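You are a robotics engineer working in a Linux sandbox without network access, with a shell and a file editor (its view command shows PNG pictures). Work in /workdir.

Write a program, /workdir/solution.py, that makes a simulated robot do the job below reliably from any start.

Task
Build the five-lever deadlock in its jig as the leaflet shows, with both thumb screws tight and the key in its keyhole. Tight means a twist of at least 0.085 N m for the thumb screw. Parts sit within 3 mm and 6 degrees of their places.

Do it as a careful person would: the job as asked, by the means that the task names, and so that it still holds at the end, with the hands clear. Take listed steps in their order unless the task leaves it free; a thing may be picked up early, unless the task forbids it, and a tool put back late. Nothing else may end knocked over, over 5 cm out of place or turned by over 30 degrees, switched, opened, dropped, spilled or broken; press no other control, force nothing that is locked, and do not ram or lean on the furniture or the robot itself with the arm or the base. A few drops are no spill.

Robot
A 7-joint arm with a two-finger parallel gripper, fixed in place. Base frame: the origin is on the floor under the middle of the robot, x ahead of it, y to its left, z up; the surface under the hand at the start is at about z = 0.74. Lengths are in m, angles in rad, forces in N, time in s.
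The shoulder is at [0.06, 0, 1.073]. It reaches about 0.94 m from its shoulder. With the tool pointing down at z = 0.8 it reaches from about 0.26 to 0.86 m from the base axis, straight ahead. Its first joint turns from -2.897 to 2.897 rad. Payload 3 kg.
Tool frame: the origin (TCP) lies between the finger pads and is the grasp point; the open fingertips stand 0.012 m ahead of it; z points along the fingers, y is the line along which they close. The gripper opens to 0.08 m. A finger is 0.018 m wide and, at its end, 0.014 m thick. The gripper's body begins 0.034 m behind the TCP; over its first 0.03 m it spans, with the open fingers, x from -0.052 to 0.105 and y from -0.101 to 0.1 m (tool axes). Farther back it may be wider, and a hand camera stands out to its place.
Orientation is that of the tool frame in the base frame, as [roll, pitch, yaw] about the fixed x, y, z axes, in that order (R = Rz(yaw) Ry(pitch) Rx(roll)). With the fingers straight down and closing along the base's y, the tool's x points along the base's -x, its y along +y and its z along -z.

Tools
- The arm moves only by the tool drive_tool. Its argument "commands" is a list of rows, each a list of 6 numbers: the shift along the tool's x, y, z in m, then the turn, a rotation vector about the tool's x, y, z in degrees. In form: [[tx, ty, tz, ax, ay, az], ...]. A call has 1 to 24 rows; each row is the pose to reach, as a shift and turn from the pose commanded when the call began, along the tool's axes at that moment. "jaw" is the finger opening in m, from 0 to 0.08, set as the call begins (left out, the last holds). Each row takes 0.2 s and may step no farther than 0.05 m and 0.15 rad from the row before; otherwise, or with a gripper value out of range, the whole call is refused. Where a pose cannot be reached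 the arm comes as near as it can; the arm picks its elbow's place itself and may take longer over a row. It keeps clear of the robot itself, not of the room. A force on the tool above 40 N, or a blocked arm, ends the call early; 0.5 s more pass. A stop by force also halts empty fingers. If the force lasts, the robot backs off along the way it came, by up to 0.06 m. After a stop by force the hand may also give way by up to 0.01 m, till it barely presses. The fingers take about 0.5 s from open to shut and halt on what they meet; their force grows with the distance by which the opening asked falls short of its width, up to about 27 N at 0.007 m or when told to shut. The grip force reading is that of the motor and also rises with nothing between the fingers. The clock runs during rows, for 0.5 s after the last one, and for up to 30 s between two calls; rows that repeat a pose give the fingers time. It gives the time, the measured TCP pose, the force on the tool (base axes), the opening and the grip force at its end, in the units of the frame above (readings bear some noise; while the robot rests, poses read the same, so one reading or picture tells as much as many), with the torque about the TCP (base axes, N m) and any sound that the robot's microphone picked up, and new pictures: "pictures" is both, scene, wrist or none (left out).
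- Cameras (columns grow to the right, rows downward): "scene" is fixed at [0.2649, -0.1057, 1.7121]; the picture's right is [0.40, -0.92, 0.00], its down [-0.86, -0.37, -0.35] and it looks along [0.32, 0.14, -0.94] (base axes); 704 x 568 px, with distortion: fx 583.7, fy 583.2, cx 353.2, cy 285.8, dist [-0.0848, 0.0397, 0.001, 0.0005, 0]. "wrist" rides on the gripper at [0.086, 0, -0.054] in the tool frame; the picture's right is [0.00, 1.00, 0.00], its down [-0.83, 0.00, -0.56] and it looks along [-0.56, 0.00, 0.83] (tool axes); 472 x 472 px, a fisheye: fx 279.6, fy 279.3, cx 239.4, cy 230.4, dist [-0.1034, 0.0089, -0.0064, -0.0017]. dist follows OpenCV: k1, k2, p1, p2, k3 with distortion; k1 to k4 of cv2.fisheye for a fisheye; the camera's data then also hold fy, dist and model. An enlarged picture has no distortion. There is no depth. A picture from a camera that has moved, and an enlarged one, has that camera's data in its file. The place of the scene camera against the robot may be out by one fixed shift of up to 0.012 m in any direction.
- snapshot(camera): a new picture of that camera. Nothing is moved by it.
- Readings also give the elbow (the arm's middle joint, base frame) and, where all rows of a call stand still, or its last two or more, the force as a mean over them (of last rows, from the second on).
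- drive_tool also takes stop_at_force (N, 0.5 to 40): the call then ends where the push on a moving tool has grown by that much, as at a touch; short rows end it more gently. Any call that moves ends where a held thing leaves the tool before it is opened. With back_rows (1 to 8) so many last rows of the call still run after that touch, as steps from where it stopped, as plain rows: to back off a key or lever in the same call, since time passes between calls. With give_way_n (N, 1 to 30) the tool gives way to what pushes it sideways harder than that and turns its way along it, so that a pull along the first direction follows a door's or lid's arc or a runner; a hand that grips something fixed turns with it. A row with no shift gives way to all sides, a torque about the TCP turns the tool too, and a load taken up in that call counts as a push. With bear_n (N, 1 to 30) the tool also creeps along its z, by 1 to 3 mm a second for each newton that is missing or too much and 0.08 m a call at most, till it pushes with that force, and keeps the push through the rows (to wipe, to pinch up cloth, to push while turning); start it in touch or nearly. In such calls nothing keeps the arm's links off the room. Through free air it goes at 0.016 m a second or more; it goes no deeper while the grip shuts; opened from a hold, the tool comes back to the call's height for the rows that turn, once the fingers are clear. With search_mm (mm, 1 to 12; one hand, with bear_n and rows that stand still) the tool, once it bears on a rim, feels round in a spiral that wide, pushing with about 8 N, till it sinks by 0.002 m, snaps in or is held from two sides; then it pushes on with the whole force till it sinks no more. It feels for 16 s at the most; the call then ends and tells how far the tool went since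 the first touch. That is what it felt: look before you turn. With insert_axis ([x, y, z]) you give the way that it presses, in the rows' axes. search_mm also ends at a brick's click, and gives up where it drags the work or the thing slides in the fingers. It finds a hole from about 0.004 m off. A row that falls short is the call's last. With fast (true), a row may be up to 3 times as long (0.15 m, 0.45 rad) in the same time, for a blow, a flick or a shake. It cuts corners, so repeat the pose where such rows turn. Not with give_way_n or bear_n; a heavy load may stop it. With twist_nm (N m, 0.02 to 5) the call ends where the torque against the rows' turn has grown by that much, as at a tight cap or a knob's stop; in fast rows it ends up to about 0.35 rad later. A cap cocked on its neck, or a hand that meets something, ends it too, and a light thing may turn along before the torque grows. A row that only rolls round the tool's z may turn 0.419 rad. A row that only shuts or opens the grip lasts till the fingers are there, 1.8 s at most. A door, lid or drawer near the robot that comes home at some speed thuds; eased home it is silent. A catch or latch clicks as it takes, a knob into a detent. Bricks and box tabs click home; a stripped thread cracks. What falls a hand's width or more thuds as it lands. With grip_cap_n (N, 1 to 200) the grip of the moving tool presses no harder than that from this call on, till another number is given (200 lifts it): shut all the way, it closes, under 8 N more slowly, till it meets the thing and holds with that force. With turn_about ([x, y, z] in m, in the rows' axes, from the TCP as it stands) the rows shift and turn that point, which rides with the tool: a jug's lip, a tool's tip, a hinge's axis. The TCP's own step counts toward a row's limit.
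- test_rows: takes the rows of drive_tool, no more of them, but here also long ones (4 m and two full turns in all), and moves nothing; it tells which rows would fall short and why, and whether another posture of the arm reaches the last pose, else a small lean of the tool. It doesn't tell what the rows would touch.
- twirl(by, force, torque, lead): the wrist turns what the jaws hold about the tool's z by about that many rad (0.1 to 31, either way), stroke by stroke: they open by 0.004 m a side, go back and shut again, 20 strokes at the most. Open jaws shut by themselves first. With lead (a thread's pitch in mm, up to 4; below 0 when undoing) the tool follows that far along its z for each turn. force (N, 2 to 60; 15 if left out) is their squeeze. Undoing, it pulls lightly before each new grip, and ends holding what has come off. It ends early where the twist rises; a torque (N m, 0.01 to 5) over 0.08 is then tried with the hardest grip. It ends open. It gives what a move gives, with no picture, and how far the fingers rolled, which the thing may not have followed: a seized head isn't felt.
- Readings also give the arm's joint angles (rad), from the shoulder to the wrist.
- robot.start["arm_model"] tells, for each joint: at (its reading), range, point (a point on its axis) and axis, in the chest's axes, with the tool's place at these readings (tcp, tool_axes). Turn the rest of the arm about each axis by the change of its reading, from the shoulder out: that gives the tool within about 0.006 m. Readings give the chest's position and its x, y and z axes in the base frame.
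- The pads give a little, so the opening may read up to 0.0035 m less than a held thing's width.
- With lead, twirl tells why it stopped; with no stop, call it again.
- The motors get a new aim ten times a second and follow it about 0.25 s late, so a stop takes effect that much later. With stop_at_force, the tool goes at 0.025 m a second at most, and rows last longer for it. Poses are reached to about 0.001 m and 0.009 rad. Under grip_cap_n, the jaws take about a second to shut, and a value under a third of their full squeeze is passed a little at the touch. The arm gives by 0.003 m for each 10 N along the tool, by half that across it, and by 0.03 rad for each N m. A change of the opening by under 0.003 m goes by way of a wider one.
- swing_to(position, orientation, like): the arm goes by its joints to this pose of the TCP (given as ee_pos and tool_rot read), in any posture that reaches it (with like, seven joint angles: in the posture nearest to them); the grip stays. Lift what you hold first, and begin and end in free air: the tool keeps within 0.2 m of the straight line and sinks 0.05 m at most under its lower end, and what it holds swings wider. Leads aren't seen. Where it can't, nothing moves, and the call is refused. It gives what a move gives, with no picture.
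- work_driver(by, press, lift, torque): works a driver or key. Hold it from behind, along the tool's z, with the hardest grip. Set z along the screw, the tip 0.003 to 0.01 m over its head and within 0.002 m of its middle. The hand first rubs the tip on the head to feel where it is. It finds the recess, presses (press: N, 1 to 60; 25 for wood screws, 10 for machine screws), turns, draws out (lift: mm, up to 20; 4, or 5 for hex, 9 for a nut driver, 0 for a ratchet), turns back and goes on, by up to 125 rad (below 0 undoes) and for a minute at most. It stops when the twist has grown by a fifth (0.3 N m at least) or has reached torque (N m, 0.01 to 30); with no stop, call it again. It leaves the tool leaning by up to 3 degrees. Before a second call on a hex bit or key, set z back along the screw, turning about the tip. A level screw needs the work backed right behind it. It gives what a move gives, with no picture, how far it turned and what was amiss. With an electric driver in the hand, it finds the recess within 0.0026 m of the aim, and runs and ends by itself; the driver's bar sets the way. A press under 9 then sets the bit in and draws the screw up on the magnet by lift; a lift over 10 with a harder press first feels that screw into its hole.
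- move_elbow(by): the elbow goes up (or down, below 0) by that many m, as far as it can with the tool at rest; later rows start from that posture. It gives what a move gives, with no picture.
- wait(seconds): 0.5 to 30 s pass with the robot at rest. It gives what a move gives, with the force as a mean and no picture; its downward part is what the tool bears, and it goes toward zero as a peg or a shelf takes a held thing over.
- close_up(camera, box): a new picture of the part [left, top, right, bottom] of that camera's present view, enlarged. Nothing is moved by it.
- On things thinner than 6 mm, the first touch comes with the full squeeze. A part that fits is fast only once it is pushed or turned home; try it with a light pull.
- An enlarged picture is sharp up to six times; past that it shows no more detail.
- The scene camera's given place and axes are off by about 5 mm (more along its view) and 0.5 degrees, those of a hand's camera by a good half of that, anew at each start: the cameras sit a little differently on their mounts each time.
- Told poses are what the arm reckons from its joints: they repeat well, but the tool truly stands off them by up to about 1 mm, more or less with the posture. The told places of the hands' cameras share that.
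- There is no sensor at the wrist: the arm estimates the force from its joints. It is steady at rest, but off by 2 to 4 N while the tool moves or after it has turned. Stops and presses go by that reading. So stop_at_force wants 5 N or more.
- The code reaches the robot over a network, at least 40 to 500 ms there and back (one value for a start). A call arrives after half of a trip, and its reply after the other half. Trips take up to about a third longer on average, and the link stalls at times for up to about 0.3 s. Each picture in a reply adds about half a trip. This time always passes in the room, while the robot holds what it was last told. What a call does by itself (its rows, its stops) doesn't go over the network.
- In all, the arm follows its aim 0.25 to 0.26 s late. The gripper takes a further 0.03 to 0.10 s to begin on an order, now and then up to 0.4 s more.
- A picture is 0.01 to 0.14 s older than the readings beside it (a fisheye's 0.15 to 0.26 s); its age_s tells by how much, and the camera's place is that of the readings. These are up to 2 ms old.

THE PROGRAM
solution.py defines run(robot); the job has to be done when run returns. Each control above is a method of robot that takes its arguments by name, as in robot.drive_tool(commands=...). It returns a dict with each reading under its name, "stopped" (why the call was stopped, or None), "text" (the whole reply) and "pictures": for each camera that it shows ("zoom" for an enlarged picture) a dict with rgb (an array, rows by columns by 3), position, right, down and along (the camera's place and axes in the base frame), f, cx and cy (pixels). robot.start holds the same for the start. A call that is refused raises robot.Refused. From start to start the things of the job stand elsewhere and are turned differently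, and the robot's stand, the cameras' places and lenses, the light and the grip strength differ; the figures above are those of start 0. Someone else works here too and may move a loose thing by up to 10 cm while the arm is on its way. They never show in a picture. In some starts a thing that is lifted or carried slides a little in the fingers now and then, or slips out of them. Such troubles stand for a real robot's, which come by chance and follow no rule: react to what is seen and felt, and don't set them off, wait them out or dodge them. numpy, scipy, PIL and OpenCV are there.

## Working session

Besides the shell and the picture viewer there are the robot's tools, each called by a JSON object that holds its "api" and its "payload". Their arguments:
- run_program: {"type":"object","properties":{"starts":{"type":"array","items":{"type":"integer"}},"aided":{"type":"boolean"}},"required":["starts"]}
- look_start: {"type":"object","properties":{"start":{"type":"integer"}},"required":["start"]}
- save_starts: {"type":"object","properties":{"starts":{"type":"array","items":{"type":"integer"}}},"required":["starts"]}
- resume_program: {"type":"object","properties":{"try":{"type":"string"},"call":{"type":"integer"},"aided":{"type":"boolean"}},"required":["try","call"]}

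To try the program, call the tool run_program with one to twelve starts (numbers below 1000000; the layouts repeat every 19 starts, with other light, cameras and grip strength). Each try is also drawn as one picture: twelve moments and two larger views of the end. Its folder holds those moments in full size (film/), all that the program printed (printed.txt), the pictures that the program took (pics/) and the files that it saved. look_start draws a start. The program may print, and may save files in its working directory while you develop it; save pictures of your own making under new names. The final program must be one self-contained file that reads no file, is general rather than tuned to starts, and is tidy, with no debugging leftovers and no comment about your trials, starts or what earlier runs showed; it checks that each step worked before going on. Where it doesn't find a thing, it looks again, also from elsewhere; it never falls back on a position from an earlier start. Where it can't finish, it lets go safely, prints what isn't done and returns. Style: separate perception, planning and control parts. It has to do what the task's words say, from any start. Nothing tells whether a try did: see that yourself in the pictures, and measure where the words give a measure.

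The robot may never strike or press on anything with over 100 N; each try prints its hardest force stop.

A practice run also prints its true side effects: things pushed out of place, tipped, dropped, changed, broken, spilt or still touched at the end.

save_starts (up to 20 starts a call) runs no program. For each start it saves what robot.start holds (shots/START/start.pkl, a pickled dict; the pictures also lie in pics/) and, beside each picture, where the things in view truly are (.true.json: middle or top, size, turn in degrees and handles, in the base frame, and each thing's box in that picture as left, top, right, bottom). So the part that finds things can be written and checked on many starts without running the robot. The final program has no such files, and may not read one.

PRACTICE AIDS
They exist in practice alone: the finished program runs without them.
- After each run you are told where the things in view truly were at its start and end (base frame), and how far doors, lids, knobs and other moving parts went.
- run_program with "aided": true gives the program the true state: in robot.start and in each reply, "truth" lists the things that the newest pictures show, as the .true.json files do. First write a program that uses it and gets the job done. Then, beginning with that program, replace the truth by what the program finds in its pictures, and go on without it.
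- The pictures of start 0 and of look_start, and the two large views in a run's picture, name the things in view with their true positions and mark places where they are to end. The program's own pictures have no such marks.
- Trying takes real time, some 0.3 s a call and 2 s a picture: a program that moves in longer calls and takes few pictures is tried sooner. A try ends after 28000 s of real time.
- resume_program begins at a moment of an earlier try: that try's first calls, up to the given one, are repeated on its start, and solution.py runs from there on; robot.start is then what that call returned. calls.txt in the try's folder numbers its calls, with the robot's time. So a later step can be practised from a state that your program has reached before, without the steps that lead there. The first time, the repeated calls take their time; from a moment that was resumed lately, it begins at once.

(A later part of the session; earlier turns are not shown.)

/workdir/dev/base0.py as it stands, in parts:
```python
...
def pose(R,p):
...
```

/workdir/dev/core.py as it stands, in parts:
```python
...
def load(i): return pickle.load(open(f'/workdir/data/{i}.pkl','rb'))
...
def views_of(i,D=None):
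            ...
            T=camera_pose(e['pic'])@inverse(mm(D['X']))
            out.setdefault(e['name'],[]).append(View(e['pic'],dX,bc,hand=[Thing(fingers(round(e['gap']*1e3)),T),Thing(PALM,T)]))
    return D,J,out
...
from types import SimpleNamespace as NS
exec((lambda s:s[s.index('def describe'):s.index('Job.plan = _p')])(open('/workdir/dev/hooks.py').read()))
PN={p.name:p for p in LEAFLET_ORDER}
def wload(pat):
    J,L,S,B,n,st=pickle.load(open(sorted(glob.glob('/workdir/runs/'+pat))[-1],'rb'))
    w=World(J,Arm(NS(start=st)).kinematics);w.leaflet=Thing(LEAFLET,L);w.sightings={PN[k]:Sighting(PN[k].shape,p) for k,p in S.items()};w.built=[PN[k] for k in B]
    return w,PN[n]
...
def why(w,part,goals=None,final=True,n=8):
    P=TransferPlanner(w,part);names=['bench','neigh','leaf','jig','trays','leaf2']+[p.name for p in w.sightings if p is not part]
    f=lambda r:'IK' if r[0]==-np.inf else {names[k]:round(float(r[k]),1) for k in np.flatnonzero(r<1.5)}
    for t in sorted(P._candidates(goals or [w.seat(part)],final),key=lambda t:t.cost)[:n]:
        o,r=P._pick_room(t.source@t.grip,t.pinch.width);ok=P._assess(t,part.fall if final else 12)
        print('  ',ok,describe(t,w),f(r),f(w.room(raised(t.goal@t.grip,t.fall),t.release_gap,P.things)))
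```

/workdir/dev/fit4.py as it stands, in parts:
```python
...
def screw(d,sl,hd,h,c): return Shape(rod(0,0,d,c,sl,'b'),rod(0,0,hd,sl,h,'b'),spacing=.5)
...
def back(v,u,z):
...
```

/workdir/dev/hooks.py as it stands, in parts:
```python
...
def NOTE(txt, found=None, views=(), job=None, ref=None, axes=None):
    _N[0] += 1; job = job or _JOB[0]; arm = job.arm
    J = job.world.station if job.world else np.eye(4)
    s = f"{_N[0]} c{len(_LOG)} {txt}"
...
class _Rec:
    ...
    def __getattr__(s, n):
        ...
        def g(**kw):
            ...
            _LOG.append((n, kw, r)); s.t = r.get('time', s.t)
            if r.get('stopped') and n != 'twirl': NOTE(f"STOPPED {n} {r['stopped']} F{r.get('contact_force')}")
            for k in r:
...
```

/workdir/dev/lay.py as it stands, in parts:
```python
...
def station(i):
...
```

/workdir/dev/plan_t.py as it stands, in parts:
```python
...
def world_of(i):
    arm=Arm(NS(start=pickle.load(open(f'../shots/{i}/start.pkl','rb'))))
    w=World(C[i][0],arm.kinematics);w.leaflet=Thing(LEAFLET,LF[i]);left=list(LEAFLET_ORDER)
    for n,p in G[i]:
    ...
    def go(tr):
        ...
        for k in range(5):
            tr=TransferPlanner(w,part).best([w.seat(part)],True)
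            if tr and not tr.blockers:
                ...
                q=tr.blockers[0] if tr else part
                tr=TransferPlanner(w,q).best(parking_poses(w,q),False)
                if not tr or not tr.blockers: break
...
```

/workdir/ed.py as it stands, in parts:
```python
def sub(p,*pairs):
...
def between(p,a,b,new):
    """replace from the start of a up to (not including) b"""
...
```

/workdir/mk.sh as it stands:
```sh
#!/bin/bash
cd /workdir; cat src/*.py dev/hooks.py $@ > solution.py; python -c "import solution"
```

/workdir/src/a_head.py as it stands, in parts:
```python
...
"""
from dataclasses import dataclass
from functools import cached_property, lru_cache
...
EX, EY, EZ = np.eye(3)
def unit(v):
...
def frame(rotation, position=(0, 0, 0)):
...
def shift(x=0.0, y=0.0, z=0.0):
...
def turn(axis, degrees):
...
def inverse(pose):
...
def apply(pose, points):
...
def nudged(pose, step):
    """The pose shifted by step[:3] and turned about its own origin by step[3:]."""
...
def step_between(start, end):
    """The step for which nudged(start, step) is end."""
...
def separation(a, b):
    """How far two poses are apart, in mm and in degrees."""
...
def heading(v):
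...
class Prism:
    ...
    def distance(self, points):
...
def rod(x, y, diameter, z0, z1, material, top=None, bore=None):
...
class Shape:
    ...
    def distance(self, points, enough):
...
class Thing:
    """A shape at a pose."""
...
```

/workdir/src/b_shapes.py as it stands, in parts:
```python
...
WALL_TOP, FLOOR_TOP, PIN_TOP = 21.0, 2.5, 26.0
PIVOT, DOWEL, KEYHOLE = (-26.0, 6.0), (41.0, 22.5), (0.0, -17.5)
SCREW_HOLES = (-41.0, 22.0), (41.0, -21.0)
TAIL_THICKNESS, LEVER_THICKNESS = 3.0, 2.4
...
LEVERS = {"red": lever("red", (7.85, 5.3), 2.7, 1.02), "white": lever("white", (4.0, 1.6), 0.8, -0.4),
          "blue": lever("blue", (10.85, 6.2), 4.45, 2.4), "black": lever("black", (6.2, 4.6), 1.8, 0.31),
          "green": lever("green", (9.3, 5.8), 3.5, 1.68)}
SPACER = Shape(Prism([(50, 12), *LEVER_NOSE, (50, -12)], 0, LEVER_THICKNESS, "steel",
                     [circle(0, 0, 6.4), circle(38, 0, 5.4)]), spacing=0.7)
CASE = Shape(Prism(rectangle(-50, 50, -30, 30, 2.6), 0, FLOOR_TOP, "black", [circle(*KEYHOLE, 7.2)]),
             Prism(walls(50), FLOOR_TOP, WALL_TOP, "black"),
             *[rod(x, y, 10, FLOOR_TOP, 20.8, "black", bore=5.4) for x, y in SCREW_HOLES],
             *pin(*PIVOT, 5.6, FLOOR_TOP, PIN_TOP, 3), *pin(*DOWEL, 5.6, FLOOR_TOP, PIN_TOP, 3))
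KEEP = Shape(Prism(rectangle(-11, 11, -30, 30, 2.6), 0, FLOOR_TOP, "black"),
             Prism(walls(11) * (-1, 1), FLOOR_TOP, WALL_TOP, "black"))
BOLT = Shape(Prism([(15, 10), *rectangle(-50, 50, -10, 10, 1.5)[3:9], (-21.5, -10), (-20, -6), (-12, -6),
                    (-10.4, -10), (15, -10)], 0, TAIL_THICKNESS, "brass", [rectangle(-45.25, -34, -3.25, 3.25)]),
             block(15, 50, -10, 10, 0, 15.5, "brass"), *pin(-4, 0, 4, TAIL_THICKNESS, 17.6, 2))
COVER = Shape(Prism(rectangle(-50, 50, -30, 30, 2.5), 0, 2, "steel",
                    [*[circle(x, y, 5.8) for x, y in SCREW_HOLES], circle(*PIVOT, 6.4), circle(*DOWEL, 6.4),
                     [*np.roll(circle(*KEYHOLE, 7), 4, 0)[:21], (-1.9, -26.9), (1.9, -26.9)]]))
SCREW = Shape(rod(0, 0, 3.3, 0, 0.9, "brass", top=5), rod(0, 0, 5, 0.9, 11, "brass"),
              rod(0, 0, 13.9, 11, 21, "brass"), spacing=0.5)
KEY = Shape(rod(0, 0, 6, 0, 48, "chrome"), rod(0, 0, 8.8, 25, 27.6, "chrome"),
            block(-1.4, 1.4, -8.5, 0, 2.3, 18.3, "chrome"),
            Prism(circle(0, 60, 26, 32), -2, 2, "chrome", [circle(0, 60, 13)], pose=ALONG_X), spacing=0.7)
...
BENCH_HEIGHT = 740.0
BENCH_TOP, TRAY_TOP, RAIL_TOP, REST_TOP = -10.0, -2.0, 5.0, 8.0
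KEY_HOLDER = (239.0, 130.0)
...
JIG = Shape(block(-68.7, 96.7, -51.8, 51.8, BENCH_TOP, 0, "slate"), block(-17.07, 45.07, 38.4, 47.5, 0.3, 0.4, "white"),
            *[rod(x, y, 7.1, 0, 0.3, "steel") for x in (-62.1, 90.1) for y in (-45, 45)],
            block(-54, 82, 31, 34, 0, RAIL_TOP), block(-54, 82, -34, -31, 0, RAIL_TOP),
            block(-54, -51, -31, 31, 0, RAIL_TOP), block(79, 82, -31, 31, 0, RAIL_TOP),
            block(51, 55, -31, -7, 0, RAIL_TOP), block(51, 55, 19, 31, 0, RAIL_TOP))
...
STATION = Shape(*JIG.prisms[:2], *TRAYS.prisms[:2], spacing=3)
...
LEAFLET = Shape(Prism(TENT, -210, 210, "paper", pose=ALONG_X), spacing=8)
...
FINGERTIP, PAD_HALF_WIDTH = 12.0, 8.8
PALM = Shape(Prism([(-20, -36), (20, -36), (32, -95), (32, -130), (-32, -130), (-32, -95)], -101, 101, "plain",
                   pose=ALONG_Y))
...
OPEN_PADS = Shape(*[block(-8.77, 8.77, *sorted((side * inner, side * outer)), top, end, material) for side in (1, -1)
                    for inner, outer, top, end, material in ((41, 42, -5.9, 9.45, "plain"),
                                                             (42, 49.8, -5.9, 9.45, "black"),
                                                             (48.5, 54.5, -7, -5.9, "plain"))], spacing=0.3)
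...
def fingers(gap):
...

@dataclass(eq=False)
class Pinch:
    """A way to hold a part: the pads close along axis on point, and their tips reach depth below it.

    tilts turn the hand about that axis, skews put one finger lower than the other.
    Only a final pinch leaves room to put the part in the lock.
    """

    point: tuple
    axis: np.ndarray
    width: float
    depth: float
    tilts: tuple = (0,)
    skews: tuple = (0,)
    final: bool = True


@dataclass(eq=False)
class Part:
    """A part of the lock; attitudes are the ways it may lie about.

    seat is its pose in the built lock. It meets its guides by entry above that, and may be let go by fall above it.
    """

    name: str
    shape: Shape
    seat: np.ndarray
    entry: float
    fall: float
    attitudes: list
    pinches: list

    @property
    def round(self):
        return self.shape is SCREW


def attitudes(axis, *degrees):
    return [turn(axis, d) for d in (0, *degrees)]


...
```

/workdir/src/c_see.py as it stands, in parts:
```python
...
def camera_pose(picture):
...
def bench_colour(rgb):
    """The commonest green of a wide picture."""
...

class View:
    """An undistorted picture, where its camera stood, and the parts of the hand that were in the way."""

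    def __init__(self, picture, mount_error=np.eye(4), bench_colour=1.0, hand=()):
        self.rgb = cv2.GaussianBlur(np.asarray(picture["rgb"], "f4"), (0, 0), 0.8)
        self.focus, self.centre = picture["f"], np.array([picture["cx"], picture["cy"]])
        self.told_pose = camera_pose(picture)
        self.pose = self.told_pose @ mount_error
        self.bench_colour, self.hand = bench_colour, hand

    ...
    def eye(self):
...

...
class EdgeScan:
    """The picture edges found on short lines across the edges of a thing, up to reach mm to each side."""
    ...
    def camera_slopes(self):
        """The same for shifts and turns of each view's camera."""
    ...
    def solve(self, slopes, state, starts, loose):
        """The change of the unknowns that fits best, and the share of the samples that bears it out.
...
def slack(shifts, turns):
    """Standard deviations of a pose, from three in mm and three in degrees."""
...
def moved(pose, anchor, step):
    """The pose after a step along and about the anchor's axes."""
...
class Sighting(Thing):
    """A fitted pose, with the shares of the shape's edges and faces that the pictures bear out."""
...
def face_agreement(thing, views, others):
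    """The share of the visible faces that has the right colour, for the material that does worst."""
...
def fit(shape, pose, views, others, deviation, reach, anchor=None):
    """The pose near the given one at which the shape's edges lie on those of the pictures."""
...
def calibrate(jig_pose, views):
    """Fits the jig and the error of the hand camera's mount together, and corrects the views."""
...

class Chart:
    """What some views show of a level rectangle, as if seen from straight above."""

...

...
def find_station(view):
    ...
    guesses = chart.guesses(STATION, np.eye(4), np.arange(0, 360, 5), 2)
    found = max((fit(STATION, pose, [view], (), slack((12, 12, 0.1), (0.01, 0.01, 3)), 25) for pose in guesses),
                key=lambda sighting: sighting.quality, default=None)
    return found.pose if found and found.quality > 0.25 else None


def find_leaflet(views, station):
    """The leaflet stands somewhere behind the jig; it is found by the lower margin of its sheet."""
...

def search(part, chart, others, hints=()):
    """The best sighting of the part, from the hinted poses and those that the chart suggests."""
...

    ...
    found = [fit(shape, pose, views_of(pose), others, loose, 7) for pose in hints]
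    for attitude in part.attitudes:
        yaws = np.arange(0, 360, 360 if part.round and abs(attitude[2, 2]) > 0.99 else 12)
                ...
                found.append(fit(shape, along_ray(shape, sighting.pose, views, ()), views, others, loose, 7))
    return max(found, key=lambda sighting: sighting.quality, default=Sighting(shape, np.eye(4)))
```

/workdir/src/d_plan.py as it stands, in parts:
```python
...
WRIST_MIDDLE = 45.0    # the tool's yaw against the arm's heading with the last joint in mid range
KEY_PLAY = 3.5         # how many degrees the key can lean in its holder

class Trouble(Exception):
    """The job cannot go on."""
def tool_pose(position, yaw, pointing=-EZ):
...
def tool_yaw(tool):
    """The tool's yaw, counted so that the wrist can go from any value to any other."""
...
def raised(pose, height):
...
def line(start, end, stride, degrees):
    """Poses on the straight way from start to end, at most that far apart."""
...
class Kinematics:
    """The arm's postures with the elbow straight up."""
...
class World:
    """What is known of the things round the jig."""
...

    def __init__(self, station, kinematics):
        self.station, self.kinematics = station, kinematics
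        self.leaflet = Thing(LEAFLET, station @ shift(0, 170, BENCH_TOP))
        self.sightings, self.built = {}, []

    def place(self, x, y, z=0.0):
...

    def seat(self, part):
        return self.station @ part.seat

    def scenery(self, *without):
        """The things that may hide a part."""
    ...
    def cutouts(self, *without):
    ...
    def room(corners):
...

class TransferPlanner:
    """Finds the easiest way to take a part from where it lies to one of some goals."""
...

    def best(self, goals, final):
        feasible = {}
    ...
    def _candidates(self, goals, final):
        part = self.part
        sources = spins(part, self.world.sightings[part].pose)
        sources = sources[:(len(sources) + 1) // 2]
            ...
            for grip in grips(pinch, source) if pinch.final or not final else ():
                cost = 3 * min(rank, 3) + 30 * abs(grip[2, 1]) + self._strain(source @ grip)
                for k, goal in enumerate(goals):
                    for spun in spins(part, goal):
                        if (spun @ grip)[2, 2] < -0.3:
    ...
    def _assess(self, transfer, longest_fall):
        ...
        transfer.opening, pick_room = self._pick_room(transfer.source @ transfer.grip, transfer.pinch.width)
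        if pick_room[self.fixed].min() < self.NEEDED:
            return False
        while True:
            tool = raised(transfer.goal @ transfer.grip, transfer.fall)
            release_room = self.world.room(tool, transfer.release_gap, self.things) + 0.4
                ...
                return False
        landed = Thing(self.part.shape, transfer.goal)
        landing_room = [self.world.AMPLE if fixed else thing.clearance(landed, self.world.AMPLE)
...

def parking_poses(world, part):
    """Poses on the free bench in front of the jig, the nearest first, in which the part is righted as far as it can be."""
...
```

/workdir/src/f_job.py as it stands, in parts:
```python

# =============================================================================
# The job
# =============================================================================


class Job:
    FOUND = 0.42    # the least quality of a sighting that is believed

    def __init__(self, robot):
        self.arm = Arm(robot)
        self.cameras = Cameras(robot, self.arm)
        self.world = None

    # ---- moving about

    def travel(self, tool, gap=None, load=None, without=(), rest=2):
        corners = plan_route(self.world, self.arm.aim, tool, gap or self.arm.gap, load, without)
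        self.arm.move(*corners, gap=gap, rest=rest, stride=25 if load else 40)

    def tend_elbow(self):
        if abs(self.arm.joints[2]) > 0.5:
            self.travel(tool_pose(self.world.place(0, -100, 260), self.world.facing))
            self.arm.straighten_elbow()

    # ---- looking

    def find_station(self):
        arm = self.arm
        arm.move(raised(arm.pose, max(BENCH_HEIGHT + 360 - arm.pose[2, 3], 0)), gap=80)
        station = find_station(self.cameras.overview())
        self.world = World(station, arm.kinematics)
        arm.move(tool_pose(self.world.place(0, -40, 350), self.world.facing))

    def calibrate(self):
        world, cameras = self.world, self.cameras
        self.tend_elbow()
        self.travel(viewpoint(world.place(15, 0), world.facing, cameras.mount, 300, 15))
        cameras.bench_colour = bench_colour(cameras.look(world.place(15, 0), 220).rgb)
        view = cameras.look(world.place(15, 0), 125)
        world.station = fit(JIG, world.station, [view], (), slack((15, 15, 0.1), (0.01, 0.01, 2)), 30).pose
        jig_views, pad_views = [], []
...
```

View /workdir/pics/a.png

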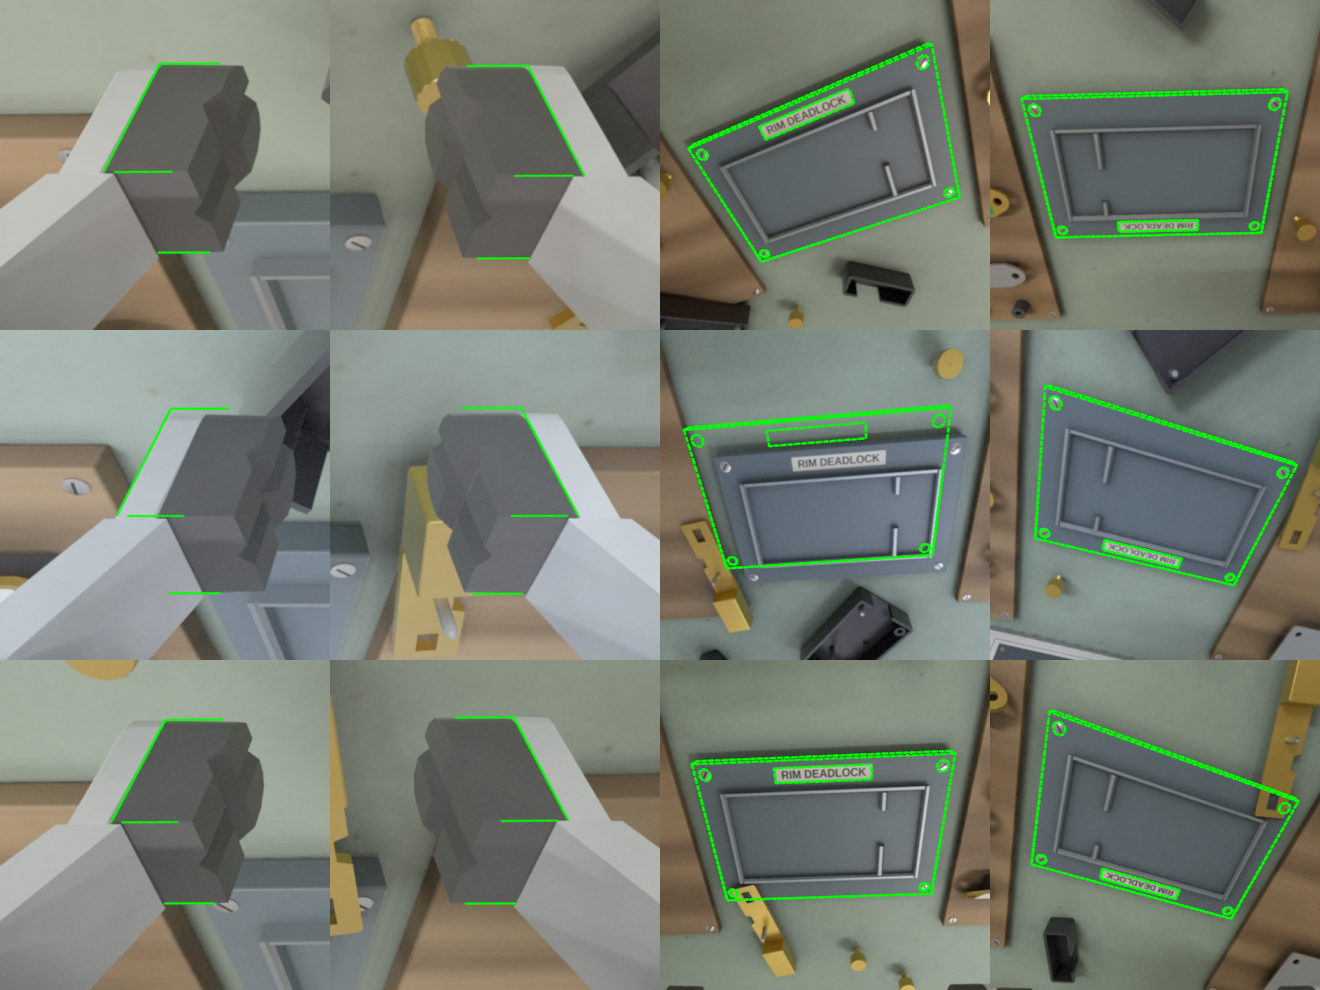

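```bash
cd /workdir/dev; cat > q.py <<'E'
from core import *
C=pickle.load(open('cal.pkl','rb'))
print(np.array([np.r_[s[:3],np.degrees(s[3:])] for i in range(19) for s in [step_between(np.eye(4),C[i][1])]]).T)
for n in (22,4,6):
    D=pickle.load(open(f'../runs/015_start{n}/x2.pkl','rb'))
    def V(p,dX=np.eye(4),hand=True):
        T=camera_pose(p)@inverse(D['mount']);v=View(p,dX,D['bc'],(Thing(fingers(80),T),Thing(PALM,T)) if hand else ());v.tool=T;return v
    def pads(dX,reach):
        pv=[V(p,dX,False) for g,s,p in D['pads'][:2]];T=pv[0].tool
        f=max((fit(OPEN_PADS,T@shift(x,y,0),pv,(),slack((4,4,4),(.1,.1,.1)),5,T) for x in reach for y in reach),key=lambda f:f.quality);return f,(inverse(T)@f.pose)[:3,3]
    f,o=pads(np.eye(4),(-6,0,6));print(n,f.edges,o)
    d0=inverse(D['mount'])@shift(*-o)@D['mount']
    jv=[V(p,d0) for d,p in D['jig'] if d==230]
    for v in jv: v.told_pose=v.pose
    J=fit(JIG,D['J'],jv[2:3],(),slack((15,15,.1),(.01,.01,2)),30).pose
    jig,dX=calibrate(J,jv);f,o=pads(d0@dX,(0,));s=step_between(np.eye(4),d0@dX)
    print(f'{jig.edges:.2f} {f.edges:.2f}',s[:3],np.degrees(s[3:]),o,'touch',np.array([apply(inverse(jig.pose),(rec[-1][0]@shift(*o[:3]))[:3,3])[2] for _,rec in D['touch'][:2]]),'jig z',jig.pose[2,3]+o[2])
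E
python q.py
```

```text
[[-1.48  1.61 -1.46  2.96 -3.24 -0.31 -0.31 -0.44 -0.38  0.09 -1.2  -3.87  1.59 -2.73  0.2  -4.35 -0.41  0.22 -2.91]
 [ 2.7   3.04 -0.35  1.71 -1.55 -0.27  0.82 -1.47  1.72  3.36  1.85  2.14  0.77 -0.66 -1.83  2.77 -1.99 -0.   -0.4 ]
 [ 1.25  2.46 -1.28 -1.41 -4.56 -2.85 -3.51  8.4  -0.36  4.21  0.2  -2.23  4.1   8.5  -0.55  2.51  3.52  2.4   2.9 ]
 [-0.12 -0.   -0.24  0.16  0.5  -0.17 -0.24 -0.34 -0.22  0.04  0.11  0.19  0.2  -0.28  0.06 -0.07  0.21  0.51 -0.01]
 [ 0.31  0.31 -0.1  -0.13 -0.18  0.25  0.33  0.06 -0.16  0.24  0.21  0.42 -0.39  0.34 -0.24  0.31  0.25 -0.04 -0.59]
 [-0.02  0.37 -0.06 -0.12  0.11 -0.06  0.25 -0.05 -0.1  -0.05 -0.1   0.12 -0.3   0.33  0.08  0.04 -0.1   0.04 -0.19]]
22 0.7075087692008986 [-2.82  0.46  2.09]
0.76 0.71 [ 0.89 -1.17 -2.93] [-0.01  0.21  0.1 ] [-0.22  1.66  0.31] touch [11.84 12.14] jig z 749.9606047081297
4 0.6775232732823375 [-4.88  3.81  2.62]
0.70 0.68 [-3.88 -3.38 -4.67] [0.13 0.02 0.01] [ 0.67 -0.04  0.89] touch [12.1  11.99] jig z 750.299193343396
6 0.6385577122603635 [-1.79  0.03  4.41]
0.71 0.65 [ 1.02  1.42 -2.48] [-0.    0.13  0.06] [-1.57  1.26  1.55] touch [12.19 11.79] jig z 750.3110740732361
```

```bash
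cd /workdir; python - <<'E'
from ed import *
between('c_see','class View:','    @property\n    def eye','''class View:
    """An undistorted picture, where its camera and the tool stood, and the parts of the hand that were in the way."""

    def __init__(self, picture, pose, bench_colour=1.0, tool=None, hand=()):
        self.rgb = cv2.GaussianBlur(np.asarray(picture["rgb"], "f4"), (0, 0), 0.8)
        self.focus, self.centre = picture["f"], np.array([picture["cx"], picture["cy"]])
        self.pose, self.bench_colour, self.tool, self.hand = pose, bench_colour, tool, hand

''')
between('c_see','def calibrate','class Chart','''def best_of(sightings):
    return max(sightings, key=lambda sighting: sighting.quality, default=None)


def find_pads(views):
    """How far the open pads are seen to stand off the tool frame; None if they cannot be made out."""
    tool = views[0].tool
    found = best_of(fit(OPEN_PADS, tool @ shift(x, y), views, (), slack((4, 4, 4), (0.1, 0.1, 0.1)), 5, tool)
                    for x, y in product((0, -6, 6), (0, -3, 3, -6, 6)))
    return (inverse(tool) @ found.pose)[:3, 3] if found.quality > 0.45 else None


def calibrate(jig_pose, views):
    """Fits the jig together with the correction that the hand camera's pose needs in all these views."""
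    deviation = np.r_[slack((6, 6, 4), (0.1, 0.1, 2)), slack((2.5, 2.5, 5), (0.3, 0.3, 0.3))]
    state, jig, cameras = np.zeros(12), Thing(JIG, jig_pose), [view.pose for view in views]
    for reach, starts in ((9, 200), (6, 100), (3, 40), (1.5, 10), (1.5, 1)):
        scan = EdgeScan(jig, views, (), reach, 250)
        slopes = np.c_[scan.slopes(jig.pose), sum(scan.camera_slopes())] * deviation
        change, support = scan.solve(slopes, state, starts, 0)
        state += change
        jig = Thing(JIG, moved(jig_pose, jig_pose, (state * deviation)[:6]))
        correction = nudged(np.eye(4), (state * deviation)[6:])
        for view, camera in zip(views, cameras):
            view.pose = camera @ correction
    return Sighting(JIG, jig.pose, support, face_agreement(jig, views, ())), correction


''')
sub('c_see','''    found = max((fit(STATION, pose, [view], (), slack((12, 12, 0.1), (0.01, 0.01, 3)), 25) for pose in guesses),
                key=lambda sighting: sighting.quality, default=None)
''','''    found = best_of(fit(STATION, pose, [view], (), slack((12, 12, 0.1), (0.01, 0.01, 3)), 25) for pose in guesses)
''','''    return max(found, key=lambda sighting: sighting.quality, default=Sighting(shape, np.eye(4)))''','''    return best_of(found) or Sighting(shape, np.eye(4))


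def find_in_hand(held, view, others):
    """The held thing as the view shows it, in the tool frame. It can only slide and turn in the plane of the pads."""
    pose, anchor = view.tool @ held.pose, view.tool @ shift(z=FINGERTIP - 2)
    snug = slack((2, 0.7, 1.5), (0.7, 4, 0.7))
    found = fit(held.shape, pose, [view], others, snug, 4, anchor)
    if found.edges < 0.5:
        starts = [anchor @ shift(x) @ turn(EY, pitch) @ inverse(anchor) @ pose
                  for x, pitch in product((0, -6, 6), (0, -10, 10, -24, 24))]
        rough = [fit(held.shape, start, [view], others, 2 * snug, 6, anchor) for start in starts]
        found = max(found, *rough, key=lambda sighting: sighting.edges + 0.05 * (sighting is found))
    return Sighting(held.shape, inverse(view.tool) @ found.pose, found.edges, found.faces)''',
'def search(part, chart, others, hints=()):','def search(part, chart, others, hints=(), tumbled=False):',
'for attitude in part.attitudes:','for attitude in part.attitudes + (part.tumbles if tumbled else []):')

between('b_shapes','@dataclass(eq=False)\nclass Part:',None,'''@dataclass(eq=False)
class Part:
    """A part of the lock. attitudes are the ways it usually lies about, tumbles those after a fall.

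    seat is its pose in the built lock. It meets its guides by entry above that, and may be let go by fall above it.
    """

    name: str
    shape: Shape
    seat: np.ndarray
    entry: float
    fall: float
    attitudes: list
    tumbles: list
    pinches: list

    @property
    def round(self):
        return self.shape is SCREW


def turns(axis, *degrees):
    return [turn(axis, d) for d in degrees]


def tilts(most, step):
    return tuple(range(-most, most + 1, step))


def plate(name, shape, layer):
    height = FLOOR_TOP + TAIL_THICKNESS + layer * LEVER_THICKNESS
    return Part(
        name, shape, shift(*PIVOT, height), PIN_TOP - height, PIN_TOP - 1.4 - height,
        turns(EX, 0, 35, -35), turns(EX, 75, -75, 180) + turns(EY, 30, -30),
        [*[Pinch((x, 0, 1.2), EY, 24, depth, tilts(24, 4)) for depth in (2.7, 1.5) for x in (13, 10)],
         *[Pinch((21, 0, 1.2), EX, 58, depth, ANY_TILT, final=False) for depth in (5, 1.5)]])


ANY_TILT = tilts(180, 5)
UPRIGHT = turns(EX, 0)
LOCK_CASE = Part(
    "lock case", CASE, shift(), RAIL_TOP, 2, UPRIGHT, turns(EX, 25, -25),
    [Pinch((x, 0, 15), EY, 60, 7, tilts(30, 10)) for x in (0, 18, -18)])
BOLT_KEEP = Part(
    "bolt keep", KEEP, shift(67), RAIL_TOP, 2, UPRIGHT, turns(EY, 90, -90, 180),
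    [Pinch((0, 0, 15), EY, 60, 7, tilts(30, 10)), Pinch((0, 0, 10.5), EY, 60, 5, ANY_TILT, final=False),
     Pinch((0, -17, 15), EX, 22, 7, tilts(30, 10), final=False)])
DEAD_BOLT = Part(
    "dead bolt", BOLT, shift(16, PIVOT[1], FLOOR_TOP), PIN_TOP - FLOOR_TOP, 12.5,
    turns(EX, 0, 35, -35), turns(EX, 90, -90, 180),
    [Pinch((38.5, 0, 13), EY, 20, 3, tilts(10, 5)),
     *[Pinch((x, 0, 8), EY, 20, 4, tilts(40, 10), tilts(20, 10), False) for x in (24, 40)],
     *[Pinch((-4, 0, 11), axis[:3, 0], 4, 4, tilts(40, 10), final=False) for axis in turns(EZ, *range(0, 180, 30))]])
STACK = [plate(f"{colour} lever", shape, layer) for layer, (colour, shape) in enumerate(LEVERS.items())]
SPACER_PLATE = plate("spacer plate", SPACER, len(STACK))
COVER_PLATE = Part(
    "cover plate", COVER, shift(z=WALL_TOP), PIN_TOP - WALL_TOP, 3.4, UPRIGHT, turns(EX, 25, -25),
    [*[Pinch((x, 0, 1), EY, 60, depth, tilts(15, 5)) for x in (0, 12, -12) for depth in (2.3, 1.3)],
     *[Pinch((x, 0, 1), EY, 60, 7, tilts(45, 5), tilts(6, 3), False) for x in (25, -25, 42, -42)]])
THUMB_SCREWS = [Part(
    f"thumb screw {k + 1}", SCREW, shift(*hole, WALL_TOP - 9), 11, 8, turns(EX, 0, 90, 180), [],
    [Pinch((0, 0, 17), EY, 14, 5), *[Pinch((0, 0, 16), EY, 14, depth, ANY_TILT) for depth in (6.3, 4)]])
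    for k, hole in enumerate(SCREW_HOLES)]
LEVER_KEY = Part(
    "key", KEY, shift(*KEYHOLE), WALL_TOP + 2, 3, UPRIGHT, turns(EY, 90, -90),
    [Pinch((0, 0, 64), EX, 4, 8), Pinch((0, 0, 60), EY, 26, 2, ANY_TILT)])

LEAFLET_ORDER = [LOCK_CASE, BOLT_KEEP, DEAD_BOLT, *STACK, SPACER_PLATE, COVER_PLATE, *THUMB_SCREWS, LEVER_KEY]
EASIEST_TO_SEE_FIRST = [LOCK_CASE, COVER_PLATE, *STACK[::2], *STACK[1::2], DEAD_BOLT, SPACER_PLATE, BOLT_KEEP,
                        *THUMB_SCREWS, LEVER_KEY]
''')
sub('b_shapes','rod(0, 0, 13.9, 11, 21','rod(0, 0, 14, 11, 21')

sub('d_plan','''    def seat(self, part):
        return self.station @ part.seat
''','''    def base_of(self, part):
        """The thing whose pose tells where this part belongs."""
        if part in (LOCK_CASE, BOLT_KEEP):
            return Thing(JIG, self.station)
        return self.sightings[COVER_PLATE if part.shape in (SCREW, KEY) else LOCK_CASE]

    def seat(self, part):
        base = self.base_of(part)
        return shift(*base.pose[:2, 3], self.station[2, 3]) @ turn(EZ, heading(base.pose[:3, 0])) @ part.seat

    def is_seated(self, part, highest=1.3):
        seat, seen = self.seat(part), self.sightings[part]
        *aside, above = seen.middle - apply(seat, part.shape.middle)
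        turned = 0 if part.round else separation(seat, seen.pose)[1]
        return np.linalg.norm(aside) < 2.5 and -2 < above < highest and seen.tilt < 3 + highest and turned < 5
''')
between('d_plan','class TransferPlanner:','    def best(self','''def least_fall(world, tool, gap, things, longest):
    """By how much the tool has to stay above this pose for the fingers to open freely; None if by too much."""
    fall = 0.0
    while fall <= longest:
        lack = NEEDED_ROOM - world.room(raised(tool, fall), gap, things).min()
        if lack <= 0:
            return fall
        fall += max(lack, 0.2)
    return None


class TransferPlanner:
    """Finds the easiest way to take a part from source to one of some goals."""

    SOFT_TOUCH = 1.8    # room is measured with the fingers that much higher, as they may brush what the part lies on
    LONGEST_FALL = 12.0
    SHORTLIST = 12

    def __init__(self, world, part, source):
        self.world, self.part, self.source = world, part, source
        self.things = np.array(world.obstacles(part))
        loose = {seen: other for other, seen in world.sightings.items() if other not in world.built}
        self.owners = np.array([loose.get(thing) for thing in self.things])
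        self.fixed = np.array([owner in (None, LEVER_KEY) for owner in self.owners])
        self.picks = {}

''')
sub('d_plan','spins(part, self.world.sightings[part].pose)','spins(part, self.source)','< self.NEEDED:','< NEEDED_ROOM:',
'''KEY_PLAY = 3.5 ''','''NEEDED_ROOM = 1.2      # between the fingers and what they must not touch
KEY_PLAY = 3.5 ''',
''' + self._strain(source @ grip)
''',''' + self._strain(source @ grip)
                cost += sum(8 for tool in self.world.failed_grips if max(separation(tool, source @ grip)) < 6)
''','''self.sightings, self.built = {}, []''','''self.sightings, self.built, self.failed_grips = {}, [], []''')
between('d_plan','        while True:\n            tool = raised(transfer.goal','        landed = ','''        tool, gap = transfer.goal @ transfer.grip, transfer.release_gap
        transfer.fall = least_fall(self.world, tool, gap, self.things[self.fixed], longest_fall)
        if transfer.fall is None:
            return False
        release_room = self.world.room(raised(tool, transfer.fall), gap, self.things)
''')
between('d_plan','def parking_poses',None,'''def parking_spot(world, part):
    """The nearest free place on the bench in front of the jig."""
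    now, others, wanted = world.sightings[part].middle, world.scenery(part), part.shape.radius + 35
    spots = [world.place(x, y, BENCH_TOP) for x in range(-200, 201, 25) for y in range(-240, -99, 20)]
    spots = [spot for spot in spots if np.linalg.norm(spot[:2]) > 420 and np.linalg.norm(spot - now) > 25]
    return min(spots, key=lambda spot: (-min(thing.distance(spot[None], wanted) for thing in others),
                                        np.linalg.norm(spot - now) + 3 * max(np.linalg.norm(spot[:2]) - 620, 0)))


def plan_parking(world, part, wanted_next):
    """A transfer to the free bench, where the part is righted as far as the hand can do it in one go."""
    seen, spot = world.sightings[part], parking_spot(world, part)
    planner, righting = TransferPlanner(world, part, seen.pose), unit(np.cross(seen.pose[:3, 2], EZ))
    axes = [righting] if seen.tilt < 150 else [sign * seen.pose[:3, k] for k in (0, 1) for sign in (1, -1)]
    for left in (0, 90, 110) if part.shape in (SCREW, KEY) else (0, 12, 30, 55, 72, 90):
        goals = []
        for axis, yaw in product(axes, (0, 45, -45, 90, -90, 135, -135, 180)):
            attitude = turn(axis, seen.tilt - left) @ frame(seen.pose[:3, :3]) @ shift(*-part.shape.middle)
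            attitude = turn(EZ, heading(world.station[:3, 0]) - heading(attitude[:3, 0]) + yaw) @ attitude
            goals.append(raised(shift(*spot) @ attitude, -Thing(part.shape, attitude).bottom))
        if wanted_next and left == 90:
            goals = [goal for goal in goals if plan_insertion(world, part, goal)] or goals
        transfer = left < seen.tilt + 15 and planner.best(goals, False)
        if transfer:
            return transfer
    return None


def plan_insertion(world, part, source):
    return TransferPlanner(world, part, source).best([world.seat(part)], True)


def plan_twirl(world, screw):
    """The lowest tool pose over the screw at which the open fingers can go all the way round."""
    middle = apply(world.seat(screw), screw.pinches[0].point)
    tools = [tool_pose(middle + 6 * EZ, heading(middle) + yaw) for yaw in range(100, -61, -20)]
    falls = [least_fall(world, tool, 24, world.obstacles(screw), 6) for tool in tools]
    return raised(tools[0], max(6 if fall is None else fall for fall in falls))
''')

open('src/e_control.py','w').write('''

# =============================================================================
# Control
# =============================================================================


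class Mishap(Exception):
    """Something went amiss that a fresh look and a new try may put right."""


class Bump(Mishap):
    """The arm was stopped by a force."""


class Arm:
    """Moves the tool. pose is where it was measured, aim where the last command should bring it in free air."""

    ROWS_PER_CALL = 20
    LEARNING = np.array([0.5, 0.5, 0.5, 0.2, 0.2, 0.2])    # the share of a miss that the next move makes up for
    TOUCH = 1.3                                            # a larger miss than this means that the tool is held up

    def __init__(self, robot):
        self.robot = robot
        self.offset = np.eye(4)    # the true middle between the fingers, in the robot's own tool frame
        self._note(robot.start)
        chest = frame(np.array(robot.start["chest axes"]).T, 1000 * np.array(robot.start["chest position"]))
        self.kinematics = Kinematics(robot.start["arm_model"], chest, self.pose)

    def _note(self, reply, aim=None):
        rotation = Rotation.from_euler("xyz", reply["tool_rot"]).as_matrix()
        self.pose = frame(rotation, 1000 * np.array(reply["ee_pos"])) @ self.offset
        self.force, self.joints = np.array(reply["contact_force"]), np.array(reply["joint angles"])
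        self.gap = 1000 * reply["finger_gap"]
        self.aim = self.pose if aim is None or reply["stopped"] else aim
        miss = step_between(self.aim, self.pose)
        self.held_up = miss[2] > self.TOUCH
        if not self.held_up:
            self.aim = nudged(self.aim, self.LEARNING * miss)
        return reply

    def _call(self, control, aim=None, **arguments):
        try:
            return self._note(control(**arguments), aim)
        except self.robot.Refused as refusal:
            raise Mishap(str(refusal)) from None

    def recentre(self, offset):
        self.offset, self.pose, self.aim = self.offset @ offset, self.pose @ offset, self.aim @ offset

    def drive(self, poses, rest=1, gap=None, **options):
        """One row for each pose, then some at rest."""
        poses = [*poses, *[poses[-1]] * rest]
        if gap is not None:
            options["jaw"] = float(np.clip(gap, 0, 80)) / 1000
        for first in range(0, len(poses), self.ROWS_PER_CALL):
            batch = poses[first:first + self.ROWS_PER_CALL]
            changes = [self.offset @ inverse(self.aim) @ pose @ inverse(self.offset) for pose in batch]
            steps = [step_between(np.eye(4), change) for change in changes]
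            rows = [[*(step[:3] / 1000).tolist(), *np.degrees(step[3:]).tolist()] for step in steps]
            stopped = self._call(self.robot.drive_tool, batch[-1], commands=rows, **options)["stopped"]
            if stopped:
                raise (Bump if "force" in stopped else Mishap)(stopped)

    def move(self, *corners, stride=35.0, **options):
        legs = zip((self.aim, *corners), corners)
        self.drive([pose for start, end in legs for pose in line(start, end, stride, 7.5)], **options)

    def ease_to(self, target, stride=2.5):
        """Goes there step by step; False if something holds the tool up on the way."""
        for pose in line(self.aim, target, stride, 5):
            try:
                self.drive([pose])
            except Bump:
                return False
            if self.held_up:
                return False
        return True

    def feel_way_to(self, target):
        """Lowers the tool; where a slope holds it up, it goes the way that the slope pushes it."""
        free = self.force
        for _ in range(3):
            arrived = self.ease_to(target, 2)
            push = (self.force - free) * (1, 1, 0)
            if arrived or np.linalg.norm(push) < 3 or self.pose[2, 3] < target[2, 3] + 1:
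                return
            aside = shift(*0.6 * unit(push))
            target = aside @ target
            self.drive([aside @ self.pose])

    def settle(self, target, tolerance=0.35):
        """Makes up for what friction has left undone of a move."""
        for _ in range(5):
            if separation(self.pose, target)[0] < tolerance or not self.ease_to(target):
                break

    def relax(self):
        """Takes the push off whatever holds the tool up."""
        if self.held_up:
            self.drive([self.pose])

    def set_gap(self, gap):
        self.drive([self.aim], rest=3, gap=gap)

    def straighten_elbow(self):
        joints = self.kinematics.solve(self.aim)
        if joints is not None:
            angles = Rotation.from_matrix(self.aim[:3, :3]).as_euler("xyz")
            self._call(self.robot.swing_to, position=(self.aim[:3, 3] / 1000).tolist(), orientation=angles.tolist(),
                       like=joints.tolist())

    def twirl(self, by, torque, lead):
        """Turns what stands between the fingers. Gives how far they went, and whether the torque was reached."""
        reply = self._call(self.robot.twirl, by=by, force=20, torque=torque, lead=lead)
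        return reply["fingers rolled"], "torque asked for" in (reply["stopped"] or "")


class Cameras:
    """Takes enlarged pictures and turns them into views. mount is the hand camera's pose in the tool frame."""

    def __init__(self, robot, arm):
        self.robot, self.arm = robot, arm
        self.lenses = robot.start["pictures"]
        self.mount = self.told_mount = inverse(arm.pose) @ camera_pose(self.lenses["wrist"])
        self.bench_colour = 1.0

    def _enlarge(self, camera, box):
        height, width = self.lenses[camera]["rgb"].shape[:2]
        box = np.clip(np.round(box), [0, 0, 40, 40], [width - 41, height - 41, width - 1, height - 1])
        return self.robot.close_up(camera=camera, box=box.astype(int).tolist())["pictures"]["zoom"]

    def overview(self):
        picture = self._enlarge("scene", [0, 0, np.inf, np.inf])
        return View(picture, camera_pose(picture), bench_colour(picture["rgb"]))

    def look(self, point, radius):
        """What the hand camera shows within radius of the point."""
        lens = self.lenses["wrist"]
        matrix = np.array([[lens["f"], 0, lens["cx"]], [0, lens["fy"], lens["cy"]], [0, 0, 1]])
        rim = apply(inverse(self.arm.pose @ self.mount), point) + radius * np.array([EX, -EX, EY, -EY])
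        pixels = cv2.fisheye.projectPoints(rim[None], np.zeros(3), np.zeros(3), matrix, np.array(lens["dist"]))[0][0]
        picture = self._enlarge("wrist", [*pixels.min(0), *pixels.max(0)])
        tool = camera_pose(picture) @ inverse(self.told_mount) @ self.arm.offset
        hand = Thing(fingers(round(self.arm.gap)), tool), Thing(PALM, tool)
        return View(picture, tool @ self.mount, self.bench_colour, tool, hand)

    def look_at_pads(self):
        views = [self.look(apply(self.arm.pose, (0, y, 3)), 22) for y in (-46, 46)]
        for view in views:
            view.hand = ()
        return views
''')

open('src/f_job.py','w').write('''

# =============================================================================
# The job
# =============================================================================


class Scout:
    """Moves the hand about the station to look, and keeps the world up to date."""

    FOUND = 0.42     # the least quality of a close sighting that is believed
    LIKELY = 0.3     # the least that is worth a close look

    def __init__(self, arm, cameras, world):
        self.arm, self.cameras, self.world = arm, cameras, world

    def travel(self, tool, gap=None, load=None, without=()):
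        corners = plan_route(self.world, self.arm.aim, tool, gap or self.arm.gap, load, without)
        self.arm.move(*corners, gap=gap, rest=2, stride=25 if load else 40)

    def stand_back(self):
        self.travel(tool_pose(self.world.place(0, -80, 260), self.world.facing), gap=80)

    def tend_elbow(self):
        if abs(self.arm.joints[2]) > 0.5:
            self.stand_back()
            if abs(self.arm.joints[2]) > 0.3:
                self.arm.straighten_elbow()

    def find_station(self):
        """By the scene camera; the arm steps aside if it hides too much."""
        arm = self.arm
        high = raised(arm.pose, max(BENCH_HEIGHT + 360 - arm.pose[2, 3], 0))
        arm.move(high, gap=80)
        for aside in (0, 35, 70, 35, 0, -35, -70):
            arm.move(turn(EZ, aside) @ high)
            self.world.station = find_station(self.cameras.overview())
            if self.world.station is not None:
                self.world.leaflet = Thing(LEAFLET, self.world.station @ shift(0, 170, BENCH_TOP))
                arm.move(turn(EZ, aside / 2) @ high, high, tool_pose(self.world.place(0, -40, 350), self.world.facing))
                return
        raise Trouble("the jig cannot be found")

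    def calibrate(self):
        """Finds the jig exactly, and how the hand camera and the fingers truly sit on the wrist."""
        world, cameras = self.world, self.cameras
        for turned in (0, -20, 20):
            self.tend_elbow()
            self.travel(viewpoint(world.place(15, 0), world.facing + turned, cameras.mount, 300, 15))
            cameras.bench_colour = bench_colour(cameras.look(world.place(15, 0), 220).rgb)
            offset = find_pads(cameras.look_at_pads())
            if offset is not None:
                cameras.mount = shift(*-offset) @ cameras.mount
            view = cameras.look(world.place(15, 0), 125)
            world.station = fit(JIG, world.station, [view], (), slack((15, 15, 0.1), (0.01, 0.01, 2)), 30).pose
            middle, views = world.place(15, 0), []
            for yaw in (-90, 0, 160, 90):
                self.travel(viewpoint(middle, heading(middle) + yaw + turned / 2, cameras.mount, 210, 22))
                views.append(cameras.look(middle, 100))
            jig, correction = calibrate(world.station, views)
            NOTE("jig", jig, views, self)
            if jig.edges > 0.5:
                cameras.mount = cameras.mount @ correction
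                offset = find_pads(cameras.look_at_pads())
                NOTE(f"offset {offset} z {jig.pose[2, 3]:.1f}")
                if offset is not None and np.linalg.norm(offset) < 5:
                    world.station, cameras.mount = raised(jig.pose, offset[2]), shift(*-offset) @ cameras.mount
                    self.arm.recentre(shift(*offset[:2]))
                    return
        raise Trouble("the hand camera cannot make out the jig")

    def survey(self, tumbled=False):
        """Looks for all loose parts from high up."""
        world, views = self.world, []
        for x in (-200, 0, 200):
            self.travel(tool_pose(world.place(0.8 * x, 0, 330), world.facing), gap=80)
            views += [self.cameras.look(world.place(x, y), 135) for y in (-190, 0, 190)]
        world.leaflet = find_leaflet(views, world.station) or world.leaflet
        world.sightings = {part: world.sightings[part] for part in world.built}
        holder = world.station @ shift(*KEY_HOLDER, TRAY_TOP)
        for part in EASIEST_TO_SEE_FIRST:
            if part not in world.built:
                chart = Chart(views, world.station @ shift(z=-4), (350, 300), world.cutouts())
                found = part is LEVER_KEY and fit(KEY, holder, chart.views_of(holder[:3, 3], 40), world.scenery(),
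                                                  slack((2, 2, 1), (2, 2, 5)), 4)
                if not found or found.quality < 0.4:
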